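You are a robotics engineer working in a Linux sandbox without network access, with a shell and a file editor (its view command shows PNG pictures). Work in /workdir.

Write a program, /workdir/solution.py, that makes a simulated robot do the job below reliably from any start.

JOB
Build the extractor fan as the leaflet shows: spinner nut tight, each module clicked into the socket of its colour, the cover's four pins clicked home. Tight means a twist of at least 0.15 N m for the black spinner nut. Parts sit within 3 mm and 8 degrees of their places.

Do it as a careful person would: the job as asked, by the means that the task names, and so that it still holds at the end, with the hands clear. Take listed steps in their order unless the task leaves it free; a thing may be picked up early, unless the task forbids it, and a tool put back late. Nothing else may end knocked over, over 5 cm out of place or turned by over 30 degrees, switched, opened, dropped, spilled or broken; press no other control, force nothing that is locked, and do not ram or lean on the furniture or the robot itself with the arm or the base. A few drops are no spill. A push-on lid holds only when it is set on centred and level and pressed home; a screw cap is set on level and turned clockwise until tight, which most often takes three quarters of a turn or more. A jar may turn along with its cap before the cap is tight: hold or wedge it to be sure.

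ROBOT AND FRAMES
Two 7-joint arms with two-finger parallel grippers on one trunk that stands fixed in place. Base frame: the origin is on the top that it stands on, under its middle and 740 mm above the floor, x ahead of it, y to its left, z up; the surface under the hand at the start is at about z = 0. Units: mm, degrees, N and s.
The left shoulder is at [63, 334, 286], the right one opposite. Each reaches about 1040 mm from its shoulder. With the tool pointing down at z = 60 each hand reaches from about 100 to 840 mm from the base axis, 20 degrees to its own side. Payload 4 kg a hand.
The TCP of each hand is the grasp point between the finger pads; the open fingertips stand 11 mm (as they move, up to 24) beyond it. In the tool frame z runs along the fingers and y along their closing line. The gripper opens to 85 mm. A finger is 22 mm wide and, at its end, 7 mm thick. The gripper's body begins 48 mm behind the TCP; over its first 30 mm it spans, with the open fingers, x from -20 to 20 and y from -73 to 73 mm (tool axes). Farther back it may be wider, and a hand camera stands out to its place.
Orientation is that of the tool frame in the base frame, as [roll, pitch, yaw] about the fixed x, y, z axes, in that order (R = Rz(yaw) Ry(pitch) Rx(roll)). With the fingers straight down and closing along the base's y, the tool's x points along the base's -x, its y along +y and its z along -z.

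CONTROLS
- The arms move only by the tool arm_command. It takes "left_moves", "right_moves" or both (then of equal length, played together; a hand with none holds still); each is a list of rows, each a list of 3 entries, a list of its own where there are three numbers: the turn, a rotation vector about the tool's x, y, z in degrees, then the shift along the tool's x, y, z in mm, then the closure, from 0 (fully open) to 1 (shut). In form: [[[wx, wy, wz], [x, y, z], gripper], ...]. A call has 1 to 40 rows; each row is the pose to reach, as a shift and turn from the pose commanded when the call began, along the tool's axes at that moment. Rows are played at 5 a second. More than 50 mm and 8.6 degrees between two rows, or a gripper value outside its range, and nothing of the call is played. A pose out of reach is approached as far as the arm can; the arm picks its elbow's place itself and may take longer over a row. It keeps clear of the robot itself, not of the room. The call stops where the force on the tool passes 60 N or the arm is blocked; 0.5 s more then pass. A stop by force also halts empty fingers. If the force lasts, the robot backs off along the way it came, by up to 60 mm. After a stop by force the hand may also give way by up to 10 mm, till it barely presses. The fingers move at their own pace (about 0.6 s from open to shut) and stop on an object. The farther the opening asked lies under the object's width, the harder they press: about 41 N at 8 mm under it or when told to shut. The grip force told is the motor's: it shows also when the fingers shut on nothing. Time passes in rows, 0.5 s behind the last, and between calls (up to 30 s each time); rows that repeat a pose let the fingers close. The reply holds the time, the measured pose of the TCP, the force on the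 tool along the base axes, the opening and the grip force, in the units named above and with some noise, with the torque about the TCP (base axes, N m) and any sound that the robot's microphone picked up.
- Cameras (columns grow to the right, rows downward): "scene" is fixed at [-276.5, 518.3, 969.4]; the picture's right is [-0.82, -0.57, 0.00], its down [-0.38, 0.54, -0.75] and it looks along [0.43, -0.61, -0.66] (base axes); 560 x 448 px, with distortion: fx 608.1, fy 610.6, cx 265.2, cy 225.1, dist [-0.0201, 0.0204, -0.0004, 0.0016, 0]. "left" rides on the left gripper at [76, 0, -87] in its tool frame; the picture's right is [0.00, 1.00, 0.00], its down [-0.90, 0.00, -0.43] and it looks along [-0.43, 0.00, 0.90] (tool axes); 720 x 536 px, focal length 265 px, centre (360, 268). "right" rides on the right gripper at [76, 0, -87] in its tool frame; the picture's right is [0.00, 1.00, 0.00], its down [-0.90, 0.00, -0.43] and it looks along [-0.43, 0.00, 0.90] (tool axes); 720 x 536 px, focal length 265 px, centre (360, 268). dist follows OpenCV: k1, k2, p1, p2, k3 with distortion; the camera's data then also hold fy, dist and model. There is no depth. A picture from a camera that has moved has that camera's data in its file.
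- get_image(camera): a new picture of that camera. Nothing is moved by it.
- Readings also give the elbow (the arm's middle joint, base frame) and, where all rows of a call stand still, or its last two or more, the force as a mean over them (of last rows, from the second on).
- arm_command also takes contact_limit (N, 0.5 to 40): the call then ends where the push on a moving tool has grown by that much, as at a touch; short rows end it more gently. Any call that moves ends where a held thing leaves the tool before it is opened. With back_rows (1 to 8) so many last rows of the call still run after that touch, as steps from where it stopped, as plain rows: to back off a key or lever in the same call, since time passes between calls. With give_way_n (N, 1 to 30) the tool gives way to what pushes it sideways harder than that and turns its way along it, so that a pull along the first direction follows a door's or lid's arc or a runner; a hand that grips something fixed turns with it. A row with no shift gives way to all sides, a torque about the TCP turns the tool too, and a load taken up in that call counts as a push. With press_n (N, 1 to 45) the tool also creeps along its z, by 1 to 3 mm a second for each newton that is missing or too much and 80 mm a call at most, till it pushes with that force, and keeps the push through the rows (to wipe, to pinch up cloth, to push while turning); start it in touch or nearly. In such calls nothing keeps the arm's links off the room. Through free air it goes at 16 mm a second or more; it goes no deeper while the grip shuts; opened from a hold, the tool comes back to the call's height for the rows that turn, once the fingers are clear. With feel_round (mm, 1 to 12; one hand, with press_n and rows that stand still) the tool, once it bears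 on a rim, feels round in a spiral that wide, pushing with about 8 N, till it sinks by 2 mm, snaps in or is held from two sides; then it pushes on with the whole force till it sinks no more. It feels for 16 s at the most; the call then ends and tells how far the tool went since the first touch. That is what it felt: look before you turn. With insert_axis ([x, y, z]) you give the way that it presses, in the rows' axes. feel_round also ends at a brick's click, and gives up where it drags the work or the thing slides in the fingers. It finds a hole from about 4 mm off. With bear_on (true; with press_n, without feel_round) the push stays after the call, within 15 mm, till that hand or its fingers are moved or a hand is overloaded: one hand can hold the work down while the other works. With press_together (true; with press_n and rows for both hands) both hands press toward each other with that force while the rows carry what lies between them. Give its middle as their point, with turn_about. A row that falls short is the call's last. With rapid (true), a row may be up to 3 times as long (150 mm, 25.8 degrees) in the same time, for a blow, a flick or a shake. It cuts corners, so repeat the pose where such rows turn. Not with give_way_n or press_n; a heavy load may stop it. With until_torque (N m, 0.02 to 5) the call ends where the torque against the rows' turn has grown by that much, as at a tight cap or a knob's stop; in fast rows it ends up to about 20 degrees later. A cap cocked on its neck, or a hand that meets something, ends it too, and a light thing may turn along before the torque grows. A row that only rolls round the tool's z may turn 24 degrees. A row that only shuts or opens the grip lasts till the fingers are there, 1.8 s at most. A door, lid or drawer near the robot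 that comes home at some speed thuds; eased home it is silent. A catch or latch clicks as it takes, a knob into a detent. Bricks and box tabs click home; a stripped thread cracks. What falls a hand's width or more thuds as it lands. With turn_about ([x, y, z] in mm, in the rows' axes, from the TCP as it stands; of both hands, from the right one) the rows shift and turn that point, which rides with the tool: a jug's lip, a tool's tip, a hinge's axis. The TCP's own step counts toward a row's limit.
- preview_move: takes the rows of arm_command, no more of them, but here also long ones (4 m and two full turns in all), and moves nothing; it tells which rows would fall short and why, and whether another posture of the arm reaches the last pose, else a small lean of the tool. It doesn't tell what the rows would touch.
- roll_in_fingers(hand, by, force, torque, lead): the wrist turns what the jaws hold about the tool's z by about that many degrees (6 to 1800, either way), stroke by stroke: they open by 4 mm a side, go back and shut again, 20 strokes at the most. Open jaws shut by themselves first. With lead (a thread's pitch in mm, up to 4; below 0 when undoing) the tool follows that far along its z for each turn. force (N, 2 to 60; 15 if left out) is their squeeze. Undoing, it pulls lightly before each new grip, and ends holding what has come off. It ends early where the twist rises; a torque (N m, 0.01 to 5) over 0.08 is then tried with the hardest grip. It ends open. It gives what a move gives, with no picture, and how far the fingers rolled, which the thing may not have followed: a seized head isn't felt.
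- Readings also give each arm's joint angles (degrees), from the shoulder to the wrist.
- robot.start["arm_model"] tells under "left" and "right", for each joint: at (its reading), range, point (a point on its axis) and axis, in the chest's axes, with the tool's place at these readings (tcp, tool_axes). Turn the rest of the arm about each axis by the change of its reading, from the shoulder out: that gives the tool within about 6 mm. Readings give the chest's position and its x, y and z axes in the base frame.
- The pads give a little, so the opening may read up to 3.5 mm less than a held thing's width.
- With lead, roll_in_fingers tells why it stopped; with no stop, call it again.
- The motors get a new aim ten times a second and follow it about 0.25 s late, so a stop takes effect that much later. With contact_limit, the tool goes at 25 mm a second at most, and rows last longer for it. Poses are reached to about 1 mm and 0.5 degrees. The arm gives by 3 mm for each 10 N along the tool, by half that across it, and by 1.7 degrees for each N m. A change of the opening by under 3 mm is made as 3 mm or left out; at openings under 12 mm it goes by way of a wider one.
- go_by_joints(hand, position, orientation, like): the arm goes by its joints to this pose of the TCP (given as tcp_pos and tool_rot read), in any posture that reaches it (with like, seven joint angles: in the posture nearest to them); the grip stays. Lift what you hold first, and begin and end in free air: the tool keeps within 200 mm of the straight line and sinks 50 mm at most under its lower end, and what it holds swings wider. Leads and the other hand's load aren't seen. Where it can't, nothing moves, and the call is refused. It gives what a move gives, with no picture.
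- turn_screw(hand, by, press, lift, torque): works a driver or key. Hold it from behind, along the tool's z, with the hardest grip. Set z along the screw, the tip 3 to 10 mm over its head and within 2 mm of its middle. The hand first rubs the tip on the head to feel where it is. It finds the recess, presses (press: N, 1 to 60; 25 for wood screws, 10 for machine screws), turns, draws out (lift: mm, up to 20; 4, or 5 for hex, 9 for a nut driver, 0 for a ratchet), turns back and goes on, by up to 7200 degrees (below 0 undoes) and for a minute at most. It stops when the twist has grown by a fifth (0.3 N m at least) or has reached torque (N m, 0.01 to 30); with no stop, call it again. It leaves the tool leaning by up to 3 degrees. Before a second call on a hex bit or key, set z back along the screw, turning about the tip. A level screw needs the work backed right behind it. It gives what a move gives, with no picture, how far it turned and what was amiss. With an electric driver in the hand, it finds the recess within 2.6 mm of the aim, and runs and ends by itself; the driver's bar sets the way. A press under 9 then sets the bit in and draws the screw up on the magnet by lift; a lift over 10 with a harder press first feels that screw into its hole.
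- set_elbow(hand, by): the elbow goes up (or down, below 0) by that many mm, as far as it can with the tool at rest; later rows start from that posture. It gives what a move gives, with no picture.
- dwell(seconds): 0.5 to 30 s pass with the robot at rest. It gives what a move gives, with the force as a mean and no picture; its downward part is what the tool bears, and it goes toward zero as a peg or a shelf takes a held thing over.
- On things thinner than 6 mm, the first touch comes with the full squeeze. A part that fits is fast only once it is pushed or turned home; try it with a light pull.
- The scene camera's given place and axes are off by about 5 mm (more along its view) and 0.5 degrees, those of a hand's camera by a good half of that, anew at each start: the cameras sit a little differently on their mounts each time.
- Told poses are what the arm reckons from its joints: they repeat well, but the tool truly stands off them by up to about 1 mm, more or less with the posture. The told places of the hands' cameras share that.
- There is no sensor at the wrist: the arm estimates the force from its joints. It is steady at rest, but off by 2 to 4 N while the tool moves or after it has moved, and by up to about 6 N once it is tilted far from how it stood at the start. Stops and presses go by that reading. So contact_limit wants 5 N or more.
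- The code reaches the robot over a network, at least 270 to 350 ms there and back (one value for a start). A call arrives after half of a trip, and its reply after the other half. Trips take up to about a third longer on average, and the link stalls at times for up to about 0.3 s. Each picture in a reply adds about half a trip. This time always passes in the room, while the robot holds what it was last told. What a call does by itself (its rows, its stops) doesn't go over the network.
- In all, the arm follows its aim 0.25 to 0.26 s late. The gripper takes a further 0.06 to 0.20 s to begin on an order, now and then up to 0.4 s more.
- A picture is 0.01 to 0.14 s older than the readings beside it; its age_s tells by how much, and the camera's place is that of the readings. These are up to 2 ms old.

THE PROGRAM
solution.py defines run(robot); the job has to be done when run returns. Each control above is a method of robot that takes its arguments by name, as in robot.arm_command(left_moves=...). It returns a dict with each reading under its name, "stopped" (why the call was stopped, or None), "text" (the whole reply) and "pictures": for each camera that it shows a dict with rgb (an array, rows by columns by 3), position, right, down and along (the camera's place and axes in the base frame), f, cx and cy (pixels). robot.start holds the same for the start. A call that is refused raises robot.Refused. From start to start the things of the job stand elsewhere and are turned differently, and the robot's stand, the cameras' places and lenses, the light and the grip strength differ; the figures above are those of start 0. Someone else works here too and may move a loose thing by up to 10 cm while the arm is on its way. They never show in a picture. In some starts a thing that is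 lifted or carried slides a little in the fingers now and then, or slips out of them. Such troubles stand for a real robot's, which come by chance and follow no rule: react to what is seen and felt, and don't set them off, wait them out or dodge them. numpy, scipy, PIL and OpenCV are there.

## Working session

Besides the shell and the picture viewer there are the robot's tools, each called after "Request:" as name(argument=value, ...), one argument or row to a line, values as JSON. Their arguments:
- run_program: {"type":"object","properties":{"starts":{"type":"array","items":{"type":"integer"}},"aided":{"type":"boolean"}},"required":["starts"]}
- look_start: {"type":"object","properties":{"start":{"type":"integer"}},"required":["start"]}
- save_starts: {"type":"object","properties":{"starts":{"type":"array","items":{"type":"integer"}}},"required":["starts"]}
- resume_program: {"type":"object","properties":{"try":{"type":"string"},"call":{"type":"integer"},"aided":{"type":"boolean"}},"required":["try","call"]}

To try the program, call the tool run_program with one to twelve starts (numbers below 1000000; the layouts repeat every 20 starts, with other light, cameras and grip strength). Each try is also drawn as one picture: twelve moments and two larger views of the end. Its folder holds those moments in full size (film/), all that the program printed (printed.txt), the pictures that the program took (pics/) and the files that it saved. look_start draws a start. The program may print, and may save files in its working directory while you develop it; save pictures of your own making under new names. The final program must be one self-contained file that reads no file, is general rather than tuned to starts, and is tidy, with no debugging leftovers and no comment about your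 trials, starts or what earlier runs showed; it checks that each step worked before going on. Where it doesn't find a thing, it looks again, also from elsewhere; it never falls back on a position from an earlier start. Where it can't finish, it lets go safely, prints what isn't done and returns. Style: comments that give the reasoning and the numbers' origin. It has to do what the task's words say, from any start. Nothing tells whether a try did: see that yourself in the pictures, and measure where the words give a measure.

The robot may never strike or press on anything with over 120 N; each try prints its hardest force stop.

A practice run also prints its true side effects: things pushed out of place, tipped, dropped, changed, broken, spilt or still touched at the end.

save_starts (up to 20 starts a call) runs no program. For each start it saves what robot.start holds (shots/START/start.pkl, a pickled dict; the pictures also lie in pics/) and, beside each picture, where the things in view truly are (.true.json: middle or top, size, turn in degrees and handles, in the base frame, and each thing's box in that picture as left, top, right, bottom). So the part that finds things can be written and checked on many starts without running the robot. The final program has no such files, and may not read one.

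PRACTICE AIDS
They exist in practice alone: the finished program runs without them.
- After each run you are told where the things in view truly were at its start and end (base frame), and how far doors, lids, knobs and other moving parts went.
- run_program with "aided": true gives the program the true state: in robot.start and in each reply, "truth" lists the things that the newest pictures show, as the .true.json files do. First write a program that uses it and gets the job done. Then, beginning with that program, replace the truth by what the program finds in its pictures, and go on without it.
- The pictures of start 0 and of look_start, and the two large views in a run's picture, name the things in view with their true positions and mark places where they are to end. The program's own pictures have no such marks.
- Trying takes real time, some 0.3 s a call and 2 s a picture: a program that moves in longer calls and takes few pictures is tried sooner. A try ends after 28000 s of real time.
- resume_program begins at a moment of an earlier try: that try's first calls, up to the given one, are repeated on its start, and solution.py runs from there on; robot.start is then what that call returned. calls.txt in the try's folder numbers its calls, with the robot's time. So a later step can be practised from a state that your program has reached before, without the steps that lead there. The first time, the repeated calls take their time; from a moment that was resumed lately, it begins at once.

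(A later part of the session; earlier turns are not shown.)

```bash
cd /workdir; tail -1 runs/010_start0/calls.txt; grep -v ' go cmd' runs/010_start0/printed.txt | sed 's/ q \[[^]]*\]//; s/; the commanded pose.*//; s/M \[[^]]*\]//' | cut -c1-290
```

```text
252 547.4 s arm_command
393.7 left roll_in_fingers{'hand': 'left', 'by': 60, 'force': 15, 'torque': 0.5, 'lead': 1.25} cmd [ 265.7 -211.    96. ] err [-1.   0.3  0.5] [ -0.1   0.  -14.4] w 38.7 gf 0.1 F [-0.2 -2.6 -0.2]  the twist at the wrist rose to the torque asked for fingers rolled: 2.0 strokes: 2 stopped: t
      now [ 264.7 -210.7   96.5] yaw 165.6
    [('fan motor', [267.0, -211.0, 46.0], -93.0, 0), ('black spinner nut', [267.0, -211.0, 77.0], -111.0, 0)]
402.0 left roll_in_fingers{'hand': 'left', 'by': 60, 'force': 15, 'torque': 1.0, 'lead': 1.25} cmd [ 264.7 -210.7   96.5] err [2.  1.9 0.4] [  0.    0.  -59.7] w 38.5 gf 0.0 F [ 0.6 -1.3  0.5]   fingers rolled: 60.0 strokes: 1
      now [ 266.7 -208.8   96.9] yaw 105.9
    [('fan motor', [267.0, -212.0, 46.0], -97.0, 0), ('black spinner nut', [267.0, -212.0, 77.0], -116.0, 0)]
427.8 left go{'contact_limit': 7} cmd [ 204.3 -262.7   84. ] err [-0.9  0.   0.7] [-0.1  0.  -0.3] w 0.0 gf 31.3 F [-0.1 -2.5  5.2]  
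    [('red fuse module', [310.0, -88.0, 22.0], -91.0, 0)]
430.8 left press 10 cmd [ 204.3 -262.7   84. ] err [-0.8 -0.1  0.7] [-0.1  0.1 -0.3] w 0.0 gf 31.1 F [-0.8 -0.1 10.1]  
433.1 left press 15 cmd [ 203.5 -262.8   84.7] err [ 0.   0.  -0.1] [-0.2  0.1 -0.3] w 0.0 gf 30.3 F [-0.3  0.2 14. ]  
435.5 left press 20 cmd [ 203.5 -262.8   84.6] err [ 0.1 -0.2 -0.1] [-0.3  0.2 -0.3] w 0.0 gf 30.4 F [-0.7  2.5 20. ]  
437.9 left press 25 cmd [ 203.6 -263.    84.5] err [ 0.  -0.3  0. ] [-0.3  0.3 -0.3] w 0.0 gf 30.4 F [-1.   4.5 24.7]  
440.3 left press 30 cmd [ 203.6 -263.3   84.5] err [ 0.  -0.8 -0.2] [-0.5  0.4 -0.4] w 0.0 gf 31.2 F [-2.1  6.1 30.2]  
    [('red fuse module', [310.0, -88.0, 22.0], -91.0, 0), ('fan housing', [266.0, -212.0, 51.0], -94.0, 1)]
460.8 left go{'contact_limit': 7} cmd [ 329.7 -161.3   84. ] err [ 0.7  0.8 12.9] [-0.  -0.4  0.3] w 24.0 gf 41.4 F [-2.1 -3.2  3.1]  stopped in row 9 (left hand): the force on the tool changed by as much as was asked
    [('blue timer module', [331.0, -161.0, 74.0], -95.0, 0)]
463.7 left press 10 cmd [ 330.4 -160.5   96.9] err [ 0.3 -0.8  0.1] [-0.2 -0.1 -0. ] w 24.0 gf 40.7 F [-3.3  0.3  9.9]  
466.2 left press 15 cmd [ 330.7 -161.3   97. ] err [ 0.1 -0.1 -0.1] [-0.2 -0.1 -0. ] w 24.0 gf 40.4 F [-3.8  1.3 15.6]  
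468.6 left press 20 cmd [ 330.8 -161.4   96.9] err [ 0.2 -0.2  0. ] [-0.3 -0.1 -0. ] w 24.0 gf 41.1 F [-4.5  3.  20.7]  
471.0 left press 25 cmd [ 331.  -161.6   96.9] err [ 0.3 -0.5 -0.2] [-0.3  0.  -0.1] w 24.0 gf 39.9 F [-5.2  3.8 24.5]  
473.4 left press 30 cmd [ 331.3 -162.1   96.7] err [ 0.3 -0.3 -0.1] [-0.4  0.1 -0.2] w 24.0 gf 40.5 F [-6.3  4.3 30.8]  
    [('blue timer module', [332.0, -163.0, 73.0], -95.0, 0), ('fan housing', [267.0, -211.0, 49.0], -95.0, 0)]
493.7 left go{'contact_limit': 7} cmd [ 319.9 -272.8   84. ] err [-0.2  0.8 12.7] [ 0.1 -0.1  0.1] w 24.0 gf 40.8 F [-1.8 -1.2  1.4]  stopped in row 10 (left hand): the force on the tool changed by as much as was asked
    [('green humidity module', [320.0, -273.0, 72.0], -95.0, 0)]
496.5 left press 10 cmd [ 319.7 -272.    96.7] err [-0.1 -0.3 -0.9] [0. 0. 0.] w 24.0 gf 40.5 F [-3.4  2.6  9.2]  
499.0 left press 15 cmd [ 319.6 -272.3   95.8] err [ 0.2  0.  -1.6] [0. 0. 0.] w 24.0 gf 40.7 F [-4.8  4.  14.3]  
501.4 left press 20 cmd [ 319.8 -272.3   94.2] err [-0.1 -0.1 -0.9] [0. 0. 0.] w 24.0 gf 40.6 F [-5.9  6.2 19.5]  
503.9 left press 25 cmd [ 319.7 -272.4   93.3] err [-0.1  0.  -3. ] [0. 0. 0.] w 24.0 gf 40.9 F [-5.8  8.4 25.4]   heard: snap
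506.3 left press 30 cmd [ 319.6 -272.4   90.3] err [-0.1 -0.2  0. ] [0. 0. 0.] w 24.0 gf 40.9 F [-6.8 10.3 29.5]  
    [('green humidity module', [320.0, -273.0, 66.0], -95.0, 0), ('fan housing', [267.0, -212.0, 49.0], -95.0, 0)]
527.1 left go{'contact_limit': 7} cmd [ 214.1 -151.2   84. ] err [-1.  -0.2 11.8] [-0.1 -0.1 -0.2] w 24.0 gf 40.6 F [ 0.6 -0.8  2. ]  stopped in row 10 (left hand): the force on the tool changed by as much as was asked
    [('orange terminal module', [213.0, -152.0, 72.0], -95.0, 0)]
529.9 left press 10 cmd [ 213.1 -151.4   95.8] err [ 0.   0.  -0.2] [-0.1  0.  -0. ] w 24.0 gf 40.3 F [-0.4  1.9  9.2]  
532.3 left press 15 cmd [ 213.1 -151.4   95.6] err [ 0.1 -0.1 -0.4] [-0.1  0.  -0. ] w 24.0 gf 40.3 F [-0.8  3.9 14.6]  
534.8 left press 20 cmd [ 213.2 -151.5   95.2] err [ 0.   0.  -1.6] [-0.1  0.  -0. ] w 24.0 gf 40.9 F [-1.   6.6 20.3]  
537.2 left press 25 cmd [ 213.2 -151.5   93.6] err [-0.1 -0.3 -0.7] [-0.1  0.  -0. ] w 24.0 gf 40.5 F [-1.7  8.1 25. ]  
539.6 left press 30 cmd [ 213.1 -151.8   92.9] err [ 0.1 -0.2 -3.4] [-0.2  0.1  0.1] w 24.0 gf 40.9 F [-1.5  8.  29.2]   heard: snap
    [('orange terminal module', [213.0, -153.0, 66.0], -95.0, 0), ('fan housing', [267.0, -213.0, 49.0], -94.0, 0)]
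```

```bash
cd /workdir; ls; ls dev runs; cat dev/base.py; cat dev/common.py; cat solution.py | tail -60
```

```text
dev
pics
runs
shots
solution.py
start0
v
dev:
base.py
common.py
eng.py
kin.py
meas_h.py
meas_p.py
mountL0.pkl

runs:
002_start0
003_start0
004_start0
005_start0
006_start0
007_start0
008_start0
009_start0
010_start0
import numpy as np, cv2, pickle, time
from scipy.spatial.transform import Rotation as Rot

def down(yaw=0.0,tilt=0.0):
    # fingers down; yaw 0: camera on the -x side, jaws close along y; tilt>0 lowers the camera
    return Rot.from_euler('z',yaw,degrees=True)*Rot.from_euler('y',-tilt,degrees=True)*Rot.from_euler('xyz',[180,0,180],degrees=True)
class Arm:
    def __init__(s,robot,name):
        s.r=robot;s.n=name;s.upd(robot.start);s.cp=s.p.copy();s.cR=s.R
        s.g=0 if s.w>84 else (1.0 if robot.start[name+'_finger_force']>5 else 1-s.w/85)
    def upd(s,rep):
        s.rep=rep
        s.p=np.array(rep[s.n+'_tcp_pos'],float);s.R=Rot.from_euler('xyz',rep[s.n+'_tool_rot'],degrees=True)
        s.w=rep[s.n+'_grip_width'];s.f=np.array(rep[s.n+'_wrist_force'])
    def rows(s,p,R,g,step=40,turn=8,hold=0):
        d=s.cR.inv().apply(np.array(p,float)-s.cp);w=(s.cR.inv()*R).as_rotvec(degrees=True)
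        n=int(max(1,np.ceil(np.linalg.norm(d)/step),np.ceil(np.linalg.norm(w)/turn)))
        return [[(w*min(k,n)/n).tolist(),(d*min(k,n)/n).tolist(),g] for k in range(1,n+1+hold)]
    def log(s,tag,rep):
        extra=[l for l in rep['text'].split('\n') if not l.startswith(('left_','right_','chest','time_s','left joints','right joints'))]
        print(f"{rep['time_s']} {s.n} {tag} cmd {np.round(s.cp,1)} err {np.round(s.p-s.cp,1)} {np.round((s.R*s.cR.inv()).as_rotvec(degrees=True),1)} w {s.w} gf {rep[s.n+'_finger_force']} F {s.f} M {rep[s.n+'_moment']} q {np.round(rep[s.n+'_joint angles']).astype(int)}",rep['stopped'] or '',*extra)
    def go(s,p=None,R=None,g=None,step=40,turn=8,hold=0,**kw):
        if g is not None: s.g=g
        p=s.cp if p is None else np.array(p,float);R=s.cR if R is None else R
        rows=s.rows(p,R,s.g,step,turn,hold)
        rep=s.r.arm_command(**{s.n+'_moves':rows[:40]},**kw);s.upd(rep)
        if len(rows)>40: s.cp=s.cp+s.cR.apply(rows[39][1]);s.cR=s.cR*Rot.from_rotvec(rows[39][0],degrees=True)
        else: s.cp=p.copy();s.cR=R
        s.log('go'+(str(kw) if kw else ''),rep)
        if rep['stopped'] or 'press_n' in kw or np.linalg.norm(s.p-s.cp)>4: s.cp=s.p.copy();s.cR=s.R
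        if len(rows)>40 and not rep['stopped']: return s.go(p,R,None,step,turn,hold,**kw)
        return rep
    def snap(s,name,cam=None):
        cam=cam or s.n
        rep=s.r.get_image(camera=cam)
        pic=dict(rep['pictures'][cam]);pic['rgb']=np.array(pic['rgb'])
        pic['rep']={k:v for k,v in rep.items() if k!='pictures'};pic['cam']=cam
        pickle.dump(pic,open(f'x_{name}.pkl','wb'))
        return pic
    def look(s,tgt,dist,yaw,tilt,name,row=200):
        R=down(yaw,tilt);a=np.radians(25.5)+np.arctan((row-268)/265)
        ray=R.apply([-np.sin(a),0,np.cos(a)])
        p=np.array(tgt)-dist*ray-R.apply([76,0,-87])
        s.go(p,R,hold=2);return s.snap(name)
    def truth(s,name):
        for t in s.r.get_image(camera=s.n).get('truth',[]):
            if name in t['name']: print('   truth',t)
def G(w): return 1-w/85
def call(A,tag,**kw):
    rep=getattr(A.r,tag)(**kw);A.upd(rep);A.log(tag+str({k:v for k,v in kw.items() if 'moves' not in k}),rep)
    print('      now',A.p,'yaw',round(float(A.R.as_euler('xyz',degrees=True)[2]),1))
    A.cp=A.p.copy();A.cR=A.R
    return rep
def tr(A,*names):
    for t in A.r.get_image(camera='scene').get('truth',[]):
        if any(n in t['name'] for n in names): print('   truth',{k:v for k,v in t.items() if k!='box'})
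import pickle,json,numpy as np,cv2,glob,os
def load(s): return pickle.load(open(f'/workdir/shots/{s}/start.pkl','rb'))
def truth(s):
    out={}
    for c in ('scene','left','right'):
        for t in json.load(open(f'/workdir/shots/{s}/pics/000_{c}.true.json'))['things']:
            out[(t['name'],tuple(t['centre']))]=t
    return list(out.values())
def save(n,rgb): cv2.imwrite(f'/workdir/v/{n}.png',np.ascontiguousarray(rgb[...,::-1]))
def grid(ims,n):
    h=max(i.shape[0] for i in ims);w=max(i.shape[1] for i in ims)
    ims=[np.pad(i,((0,h-i.shape[0]),(0,w-i.shape[1]),(0,0))) for i in ims]
    while len(ims)%n: ims.append(np.zeros_like(ims[0]))
    return np.vstack([np.hstack(ims[i:i+n]) for i in range(0,len(ims),n)])
def pk(run,n):
    return pickle.load(open(glob.glob(f'/workdir/runs/{run:03d}_*/x_{n}.pkl')[0],'rb'))
def crop(im,box,k):
    return cv2.resize(im[box[1]:box[3],box[0]:box[2]],None,fx=k,fy=k,interpolation=cv2.INTER_CUBIC)
def ray(p,u,v):
    d=p['along']+p['right']*(u-p['cx'])/p['f']+p['down']*(v-p['cy'])/p['f'];return p['position'],d/np.linalg.norm(d)
def tri(obs):
    A=np.zeros((3,3));b=np.zeros(3)
    for p,u,v in obs:
        c,d=ray(p,u,v);M=np.eye(3)-np.outer(d,d);A+=M;b+=M@c
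    return np.linalg.solve(A,b).round(1)
def at(p,u,v,z):
    c,d=ray(p,u,v);return (c+d*(z-c[2])/d[2]).round(1)
    def go(s,p=None,R=None,g=None,step=40,turn=8,hold=0,**kw):
        if g is not None: s.g=g
        p=s.cp if p is None else np.array(p,float);R=s.cR if R is None else R
        rows=s.rows(p,R,s.g,step,turn,hold)
        rep=s.r.arm_command(**{s.n+'_moves':rows[:40]},**kw);s.upd(rep)
        if len(rows)>40: s.cp=s.cp+s.cR.apply(rows[39][1]);s.cR=s.cR*Rot.from_rotvec(rows[39][0],degrees=True)
        else: s.cp=p.copy();s.cR=R
        s.log('go'+(str(kw) if kw else ''),rep)
        if rep['stopped'] or 'press_n' in kw or np.linalg.norm(s.p-s.cp)>4: s.cp=s.p.copy();s.cR=s.R
        if len(rows)>40 and not rep['stopped']: return s.go(p,R,None,step,turn,hold,**kw)
        return rep
    def snap(s,name,cam=None):
        cam=cam or s.n
        rep=s.r.get_image(camera=cam)
        pic=dict(rep['pictures'][cam]);pic['rgb']=np.array(pic['rgb'])
        pic['rep']={k:v for k,v in rep.items() if k!='pictures'};pic['cam']=cam
        pickle.dump(pic,open(f'x_{name}.pkl','wb'))
        return pic
    def look(s,tgt,dist,yaw,tilt,name,row=200):
        R=down(yaw,tilt);a=np.radians(25.5)+np.arctan((row-268)/265)
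        ray=R.apply([-np.sin(a),0,np.cos(a)])
        p=np.array(tgt)-dist*ray-R.apply([76,0,-87])
        s.go(p,R,hold=2);return s.snap(name)
    def truth(s,name):
        for t in s.r.get_image(camera=s.n).get('truth',[]):
            if name in t['name']: print('   truth',t)
def G(w): return 1-w/85
def call(A,tag,**kw):
    rep=getattr(A.r,tag)(**kw);A.upd(rep);A.log(tag+str({k:v for k,v in kw.items() if 'moves' not in k}),rep)
    print('      now',A.p,'yaw',round(float(A.R.as_euler('xyz',degrees=True)[2]),1))
    A.cp=A.p.copy();A.cR=A.R
    return rep
def tr(A,*names):
    for t in A.r.get_image(camera='scene').get('truth',[]):
        if any(n in t['name'] for n in names): print('   truth',{k:v for k,v in t.items() if k!='box'})
def T(robot,*names):
    return {x['name']:x for x in robot.get_image(camera='scene')['truth']}
def show(robot,*names):
    print('   ',[(x['name'],x['centre'],x['yaw'],x['tilt']) for x in robot.get_image(camera='scene')['truth'] if any(n in x['name'] for n in names)])
def press(A,n,rows=8,**kw):
    rep=A.r.arm_command(**{A.n+'_moves':[[[0,0,0],[0,0,0],A.g]]*rows},press_n=n,**kw);A.upd(rep);A.log(f'press {n}',rep);A.cp=A.p.copy()
def up(A,z,g=None):
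    A.go([A.p[0],A.p[1],z],g=g,hold=1);A.cp=A.p.copy()
def run(robot):
    robot.start.update(robot.dwell(seconds=0.5))
    L=Arm(robot,'left');R=Arm(robot,'right')
    L.go(g=G(40),hold=3);L.go(R=down(0),turn=20)
    for tq in (0.5,1.0):
        rep=call(L,'roll_in_fingers',hand='left',by=60,force=15,torque=tq,lead=1.25);show(robot,'nut','motor')
    up(L,160);L.go(R=down(0),turn=20)
    R.go(g=G(35),hold=3);R.go(R.p-60*R.R.apply([0,0,1]));R.go([350,-480,250],down(90,0),g=0)
    t=T(robot);H=np.array(t['fan housing']['centre']);a=t['fan housing']['yaw']+90
    for c,nm,(i,j) in [('red','red fuse module',(-1,-1)),('blue','blue timer module',(1,1)),('green','green humidity module',(1,-1)),('orange','orange terminal module',(-1,1))]:
        p=t[nm]['centre'];S=H+Rot.from_euler('z',a,degrees=True).apply([58*i,56*j,0])
        L.go([p[0],p[1],130],down(0),g=G(42));L.go([p[0],p[1],46],step=15,hold=1);L.go(g=1,hold=4)
        up(L,140);L.go([S[0],S[1],140],down(a));L.go([S[0],S[1],108],step=10,hold=2);L.snap(c+'_over')
        L.go([S[0],S[1],84],step=2,contact_limit=7);show(robot,nm)
        for n in (10,15,20,25,30): press(L,n)
        show(robot,nm,'housing');L.go(g=G(42),hold=3);up(L,140);L.snap(c+'_done')
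    L.go([350,50,250],down(0),g=0)
```

```bash
cd /workdir; cat dev/eng.py; cat dev/meas_h.py; cat dev/kin.py
```

```text
import numpy as np, cv2
from scipy.spatial import ConvexHull
from scipy.spatial.transform import Rotation as Rot
from scipy.optimize import least_squares

def frame(p=(0,0,0),w=(0,0,0)):
    T=np.eye(4);T[:3,:3]=Rot.from_rotvec(np.array(w,float),degrees=True).as_matrix();T[:3,3]=p;return T
def apply(T,P): return np.asarray(P,float)@T[:3,:3].T+T[:3,3]
inv=np.linalg.inv
def box(x,y,z0,z1,at=(0,0),bevel=0.0):
    pts=[(at[0]+i*(x/2-a),at[1]+j*(y/2-b),z) for i in(-1,1) for j in(-1,1)
         for a,b,c in((0,bevel,bevel),(bevel,0,bevel),(bevel,bevel,0)) for z in(z0+c,z1-c)]
    return np.array(pts)
def lathe(profile,at=(0,0),n=32):
    a=np.arange(n)*2*np.pi/n
    return np.array([(at[0]+r*np.cos(t),at[1]+r*np.sin(t),z) for r,z in profile for t in a])
def disc(r,z,at=(0,0)): return lathe([(r,z),(r,z+0.05)],at,24)
class Shape:
    def __init__(s,pieces):
        s.stuff=np.array([p[0] for p in pieces]);planes=[];edges=[];owner=[];s.first=[]
        for k,(_,pts) in enumerate(pieces):
            h=ConvexHull(pts);eq=h.equations
            s.first.append(sum(map(len,planes)));planes.append(np.unique(eq.round(5),axis=0))
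            for i,nb in enumerate(h.neighbors):
                for c,j in enumerate(nb):
                    if i<j and np.abs(eq[i]-eq[j]).max()>1e-4:
                        a,b=pts[np.delete(h.simplices[i],c)]
                        edges.append((a,b,eq[i,:3],eq[j,:3]));owner.append(k)
        s.planes=np.vstack(planes);s.edges=np.array(edges);s.owner=np.array(owner)
    def cast(s,eye,rays):
        gap=-(s.planes[:,:3]@eye+s.planes[:,3]);rate=rays@s.planes[:,:3].T
        rate[np.abs(rate)<1e-9]=1e-9
        t=gap/rate
        near=np.maximum.reduceat(np.where(rate<0,t,0),s.first,axis=1)
        far=np.minimum.reduceat(np.where(rate>0,t,np.inf),s.first,axis=1)
        near[near>=far]=np.inf
        return near.min(1),near.argmin(1)
    def outline(s,eye,spacing):
        a,b,n0,n1=s.edges.transpose(1,0,2)
        on=(((eye-a)*n0).sum(1)>0)!=(((eye-a)*n1).sum(1)>0)
        a,b,n,own=a[on],b[on],(n0+n1)[on],s.owner[on]
        out=np.cross(b-a,a-eye);seen=np.linalg.norm(out,axis=1)
        out*=(np.sign((out*n).sum(1))/np.maximum(seen,1e-9))[:,None]
        end=np.cumsum(seen/((a-eye)**2).sum(1))
        at=np.arange(spacing/2,end[-1],spacing);k=np.searchsorted(end,at)
        t=(end[k]-at)/np.diff(end,prepend=0)[k]
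        return a[k]+t[:,None]*(b-a)[k],(b-a)[k],out[k],own[k]
class View:
    def __init__(s,pic,mount=np.eye(4)):
        s.rgb=np.asarray(pic['rgb'],np.float32);s.f=pic['f'];s.c=np.array([pic['cx'],pic['cy']])-0.5
        s.told=np.eye(4);s.told[:3,3]=pic['position']
        s.told[:3,:3]=Rot.from_matrix(np.array([pic['right'],pic['down'],pic['along']]).T).as_matrix()
        s.pose=s.told@mount;s.hides=[]
    def pixels(s,P,pose=None):
        Q=apply(inv(s.pose if pose is None else pose),P);return s.f*Q[...,:2]/np.maximum(Q[...,2:],1e-3)+s.c
    def sample(s,uv):
        uv=uv.astype(np.float32);return cv2.remap(s.rgb,uv[...,0],uv[...,1],cv2.INTER_LINEAR,borderMode=cv2.BORDER_REPLICATE)
CUES={'red':(1,-1,0),'orange':(1,0,-1),'green':(-.5,1,-.5),'blue':(-1,0,1),'teal':(-1,1,0),'black':(-1.5,0,.5),'hole':(-.7,-.7,-.7),
      'white':(.3,.3,.6),'steel':(-1,0,1),'grey':(-1,0,1)}
def find_edges(view,shape,pose,reach,others=(),spacing=2.0,only=None):
    eye=apply(inv(pose),view.pose[:3,3])
    P,T,N,own=shape.outline(eye,spacing/view.f)
    d=np.linalg.norm(P-eye,axis=1)
    uv=view.pixels(apply(pose,P));h,w=view.rgb.shape[:2]
    keep=np.isin(shape.stuff[own],list(only or CUES))&(uv>4).all(1)&(uv<(w-5,h-5)).all(1)
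    P,T,N,own,d,uv=[x[keep] for x in(P,T,N,own,d,uv)]
    if not len(P): return None
    off=N*(d/view.f)[:,None]
    t,k=shape.cast(eye,P-0.6*off-eye);keep=np.isfinite(t)&(shape.stuff[k]==shape.stuff[own])
    for m in (0.3,1.5):
        t,k=shape.cast(eye,P+m*off-eye);keep&=~np.isfinite(t)|((t>0.97)&(shape.stuff[k]!=shape.stuff[own]))
    for other,where in list(others)+view.hides:
        rel=inv(where)@pose;e=apply(rel,eye)
        for m in(-2,2): keep&=other.cast(e,apply(rel,P+m*off)-e)[0]>0.99
    P,T,N,own,d,uv,off=[x[keep] for x in(P,T,N,own,d,uv,off)]
    if not len(P): return None
    tang=view.pixels(apply(pose,P+0.01*T))-uv;tang/=np.maximum(np.linalg.norm(tang,axis=1),1e-9)[:,None]
    nrm=tang[:,::-1]*(1,-1);nrm*=np.sign(((view.pixels(apply(pose,P+off))-uv)*nrm).sum(1))[:,None]
    s=np.arange(-reach-2,reach+2.01,0.5)
    line=uv[:,None]+s[None,:,None]*nrm[:,None]
    prof=sum(view.sample(line+k*tang[:,None]) for k in(-1,0,1))/3
    cue=(np.log(prof+12)*np.array([CUES[x] for x in shape.stuff[own]])[:,None]).sum(2)
    drop=cue[:,2:-6]-cue[:,6:-2]
    best=(drop*(1-0.4*(s[4:-4]/reach)**2)).argmax(1);rows=np.arange(len(P))
    strength=drop[rows,best]
    win=prof[rows[:,None],best[:,None]+np.arange(9)]
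    step=win[:,:2].mean(1)-win[:,-2:].mean(1)
    share=((win-win[:,-2:].mean(1)[:,None])*step[:,None]).sum(2)/np.maximum((step**2).sum(1),1)[:,None]
    shift=s[best+4]+0.5*(np.clip(share,0,1).sum(1)-4.5)
    return dict(P=P,uv=uv,nrm=nrm,hit=uv+shift[:,None]*nrm,ok=strength>0.08,shift=shift,own=own,strength=strength)
def draw(view,e,k=4,pad=15,box=None):
    es=e if isinstance(e,list) else [e]
    uv=np.vstack([e['uv'] for e in es if e])
    lo=np.maximum(uv.min(0)-pad,0).astype(int);hi=(uv.max(0)+pad).astype(int)
    if box: lo=np.array(box[:2]);hi=np.array(box[2:])
    im=cv2.resize(view.rgb[lo[1]:hi[1],lo[0]:hi[0]].astype(np.uint8),None,fx=k,fy=k,interpolation=cv2.INTER_CUBIC)
    for e in es:
        if not e: continue
        for a,b,ok in zip(e['uv'],e['hit'],e['ok']):
            a=((a-lo+.5)*k).astype(int);b=((b-lo+.5)*k).astype(int)
            if ok: cv2.line(im,tuple(a.tolist()),tuple(b.tolist()),(255,255,0),1)
            cv2.circle(im,tuple(a.tolist()),1,(255,0,255) if ok else (0,255,255),-1)
    return im
from common import *
from eng import *
P0=dict(sx=58,sy=56,ox=24,oy=30,ix=19,iy=25,zf=53,zt=61,zc=59.5,pr=66,pz=89,hr=4.2,pl=80)
def housing(g):
    pcs=[('white',box(2*g['pl'],2*g['pl'],g['zf']-3,g['zf']))]
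    for c,(i,j) in dict(red=(-1,-1),orange=(-1,1),green=(1,-1),blue=(1,1)).items():
        cx,cy=i*g['sx'],j*g['sy']
        ring=lambda x,y,z:np.array([(cx+a*x/2,cy+b*y/2,z) for a,b in((1,1),(-1,1),(-1,-1),(1,-1))])
        ch=g['zt']-g['zc']
        L=[ring(g['ox'],g['oy'],g['zf']),ring(g['ox'],g['oy'],g['zt']),ring(g['ix']+2*ch,g['iy']+2*ch,g['zt']),ring(g['ix'],g['iy'],g['zc']),ring(g['ix'],g['iy'],g['zf'])]
        for k in range(4): pcs.append((c,np.vstack([l[[k,(k+1)%4]] for l in L])))
    for a in((1,0),(0,1),(-1,0),(0,-1)):
        at=np.array(a)*g['pr']
        pcs.append(('post',lathe([(7.5,g['zf']),(7.5,g['pz'])],at,16)));pcs.append(('hole',disc(g['hr'],g['pz'],at)))
    return Shape(pcs)
def measure(build,g,free,views,pose,pfree,mount,mfree,reaches=(6,4,3,2.5,2.5),only=None,others=(),perview=0):
    g=dict(g);pv=np.zeros((len(views),6));fs=1.0
    def wid(g,v,pose,e):
        # signed px offset of the model outline with dims g against the samples e
        sh=build(g);eye=apply(inv(pose),v.pose[:3,3]);P,T,N,own=sh.outline(eye,0.25/v.f)
        uv=v.pixels(apply(pose,P));out=np.zeros(len(e['P']))
        nn=v.pixels(apply(pose,P+N*0.1))-uv;nn/=np.linalg.norm(nn,axis=1)[:,None]
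        for k in np.unique(e['own']):
            m=e['own']==k;c=own==k
            if not c.any(): continue
            D=((e['uv'][m,None]-uv[c][None])**2).sum(2)+20*(1-e['nrm'][m]@nn[c].T)
            out[m]=((uv[c][D.argmin(1)]-e['uv'][m])*e['nrm'][m]).sum(1)
        return out
    for r in reaches:
        sh=build(g);J=[];R=[];E=[]
        shapes={k:None for k in free}
        for i,v in enumerate(views):
            v.pose=v.told@mount@frame(pv[i,:3],pv[i,3:])
            e=find_edges(v,sh,pose,r,others,only=only);E.append(e)
            if e is None: continue
            cols=[];b=wid(g,v,pose,e)
            for k in free: cols.append((wid({**g,k:g[k]+0.3},v,pose,e)-b)/0.3)
            pr=lambda T,C:((v.pixels(apply(T,e['P']),C)-e['uv'])*e['nrm']).sum(1)
            for k in pfree: d=np.eye(6)[k]*.01;cols.append(pr(pose@frame(d[:3],d[3:]),v.pose)/.01)
            cam=[]
            for k in range(6): d=np.eye(6)[k]*.01;cam.append(pr(pose,v.pose@frame(d[:3],d[3:]))/.01)
            cols+=[cam[k] for k in mfree]
            for j in range(len(views)): cols+=[c*(j==i) for c in cam]
            J.append(np.array(cols).T[e['ok']]);R.append(e['shift'][e['ok']])
        J=np.vstack(J);R=np.concatenate(R);x=np.zeros(J.shape[1]);n=len(free)+len(pfree)+len(mfree)
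        W=np.r_[np.full(n,0.05),np.tile([1,1,1,5,5,5],len(views))*(perview or 1e4)];x0=np.r_[np.zeros(n),-pv.ravel()]
        for it in range(10):
            w=1/(1+((R-J@x)/max(0.3,r/5 if it<3 else 0))**2)
            x=np.linalg.solve((J.T*w)@J+np.diag(W**2),(J.T*w)@R+W**2*x0)
        for k,dx in zip(free,x): g[k]+=dx
        d=np.zeros(6);d[list(pfree)]=x[len(free):len(free)+len(pfree)];pose=pose@frame(d[:3],d[3:])
        d=np.zeros(6);d[list(mfree)]=x[len(free)+len(pfree):n];mount=mount@frame(d[:3],d[3:])
        pv+=x[n:].reshape(-1,6)
        print(r,'med',np.median(abs(R-J@x)).round(3),len(R),{k:round(float(g[k]),2) for k in free})
    print('pose',pose[:3,3].round(2),Rot.from_matrix(pose[:3,:3]).as_rotvec(degrees=True).round(2),'mount',mount[:3,3].round(2),Rot.from_matrix(mount[:3,:3]).as_rotvec(degrees=True).round(2))
    if perview: print(np.array([np.r_[v.pose[:3,:3]@p[:3],v.pose[:3,:3]@p[3:]] for v,p in zip(views,pv)]).round(2))
    return g,pose,mount,E
if __name__=='__main__':
    views=[View(pk(3,f'h{i}')) for i in range(12)]
    only=['red','green','blue','orange','hole']
    g,pose,mount,E=measure(housing,P0,[],views,frame((265,-210,0)),range(6),np.eye(4),range(6),only=only,reaches=(8,5,3))
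    g,pose,mount,E=measure(housing,g,['sx','sy','ox','oy','ix','iy','zt','zc','pr','pz','hr'],views,pose,range(6),mount,range(6),only=only,reaches=(3,2.5,2),perview=3)
    pickle.dump(mount,open('mountL0.pkl','wb'))
    save('a',grid([draw(views[i],E[i],3) for i in (0,7)],2))
import numpy as np
from scipy.spatial.transform import Rotation as Rot
class Kin:
    def __init__(s,start,name):
        m=start['arm_model'][name];c=np.array(start['chest position']);A=np.array(start['chest axes']).T
        s.at=np.array(m['at']);s.rng=np.array(m['range']);s.pt=np.array(m['point'])@A.T+c
        s.ax=np.array(m['axis'])@A.T;s.ax/=np.linalg.norm(s.ax,axis=1)[:,None]
        s.tcp=A@np.array(m['tcp'])+c;s.R0=Rot.from_matrix(A@np.array(m['tool_axes']).T).as_matrix()
    def fk(s,q):
        R=np.eye(3);t=np.zeros(3);P=[];A=[]
        Rs=Rot.from_rotvec(s.ax*np.radians(q-s.at)[:,None]).as_matrix()
        for i in range(7):
            P.append(R@s.pt[i]+t);A.append(R@s.ax[i])
            t=t+R@(s.pt[i]-Rs[i]@s.pt[i]);R=R@Rs[i]
        return R@s.tcp+t,R@s.R0,np.array(P),np.array(A)
    def ik(s,p,R,q,n=100):
        q=np.array(q,float)
        for _ in range(n):
            x,Rx,P,A=s.fk(q)
            e=np.r_[p-x,300*Rot.from_matrix(R@Rx.T).as_rotvec()]
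            if np.linalg.norm(e)<0.2: break
            e*=min(1,60/np.linalg.norm(e))
            J=np.vstack([np.cross(A,x-P).T,300*A.T])
            free=np.ones(7,bool)
            for _ in range(3):
                Jf=J*free
                d=np.degrees(Jf.T@np.linalg.solve(Jf@Jf.T+100*np.eye(6),e))
                bad=((q+d<s.rng[:,0])|(q+d>s.rng[:,1]))&free
                if not bad.any():break
                free&=~bad
            q=np.clip(q+d,s.rng[:,0],s.rng[:,1])
        x,Rx,P,A=s.fk(q)
        return q,np.linalg.norm(np.r_[p-x,300*Rot.from_matrix(R@Rx.T).as_rotvec()])
```

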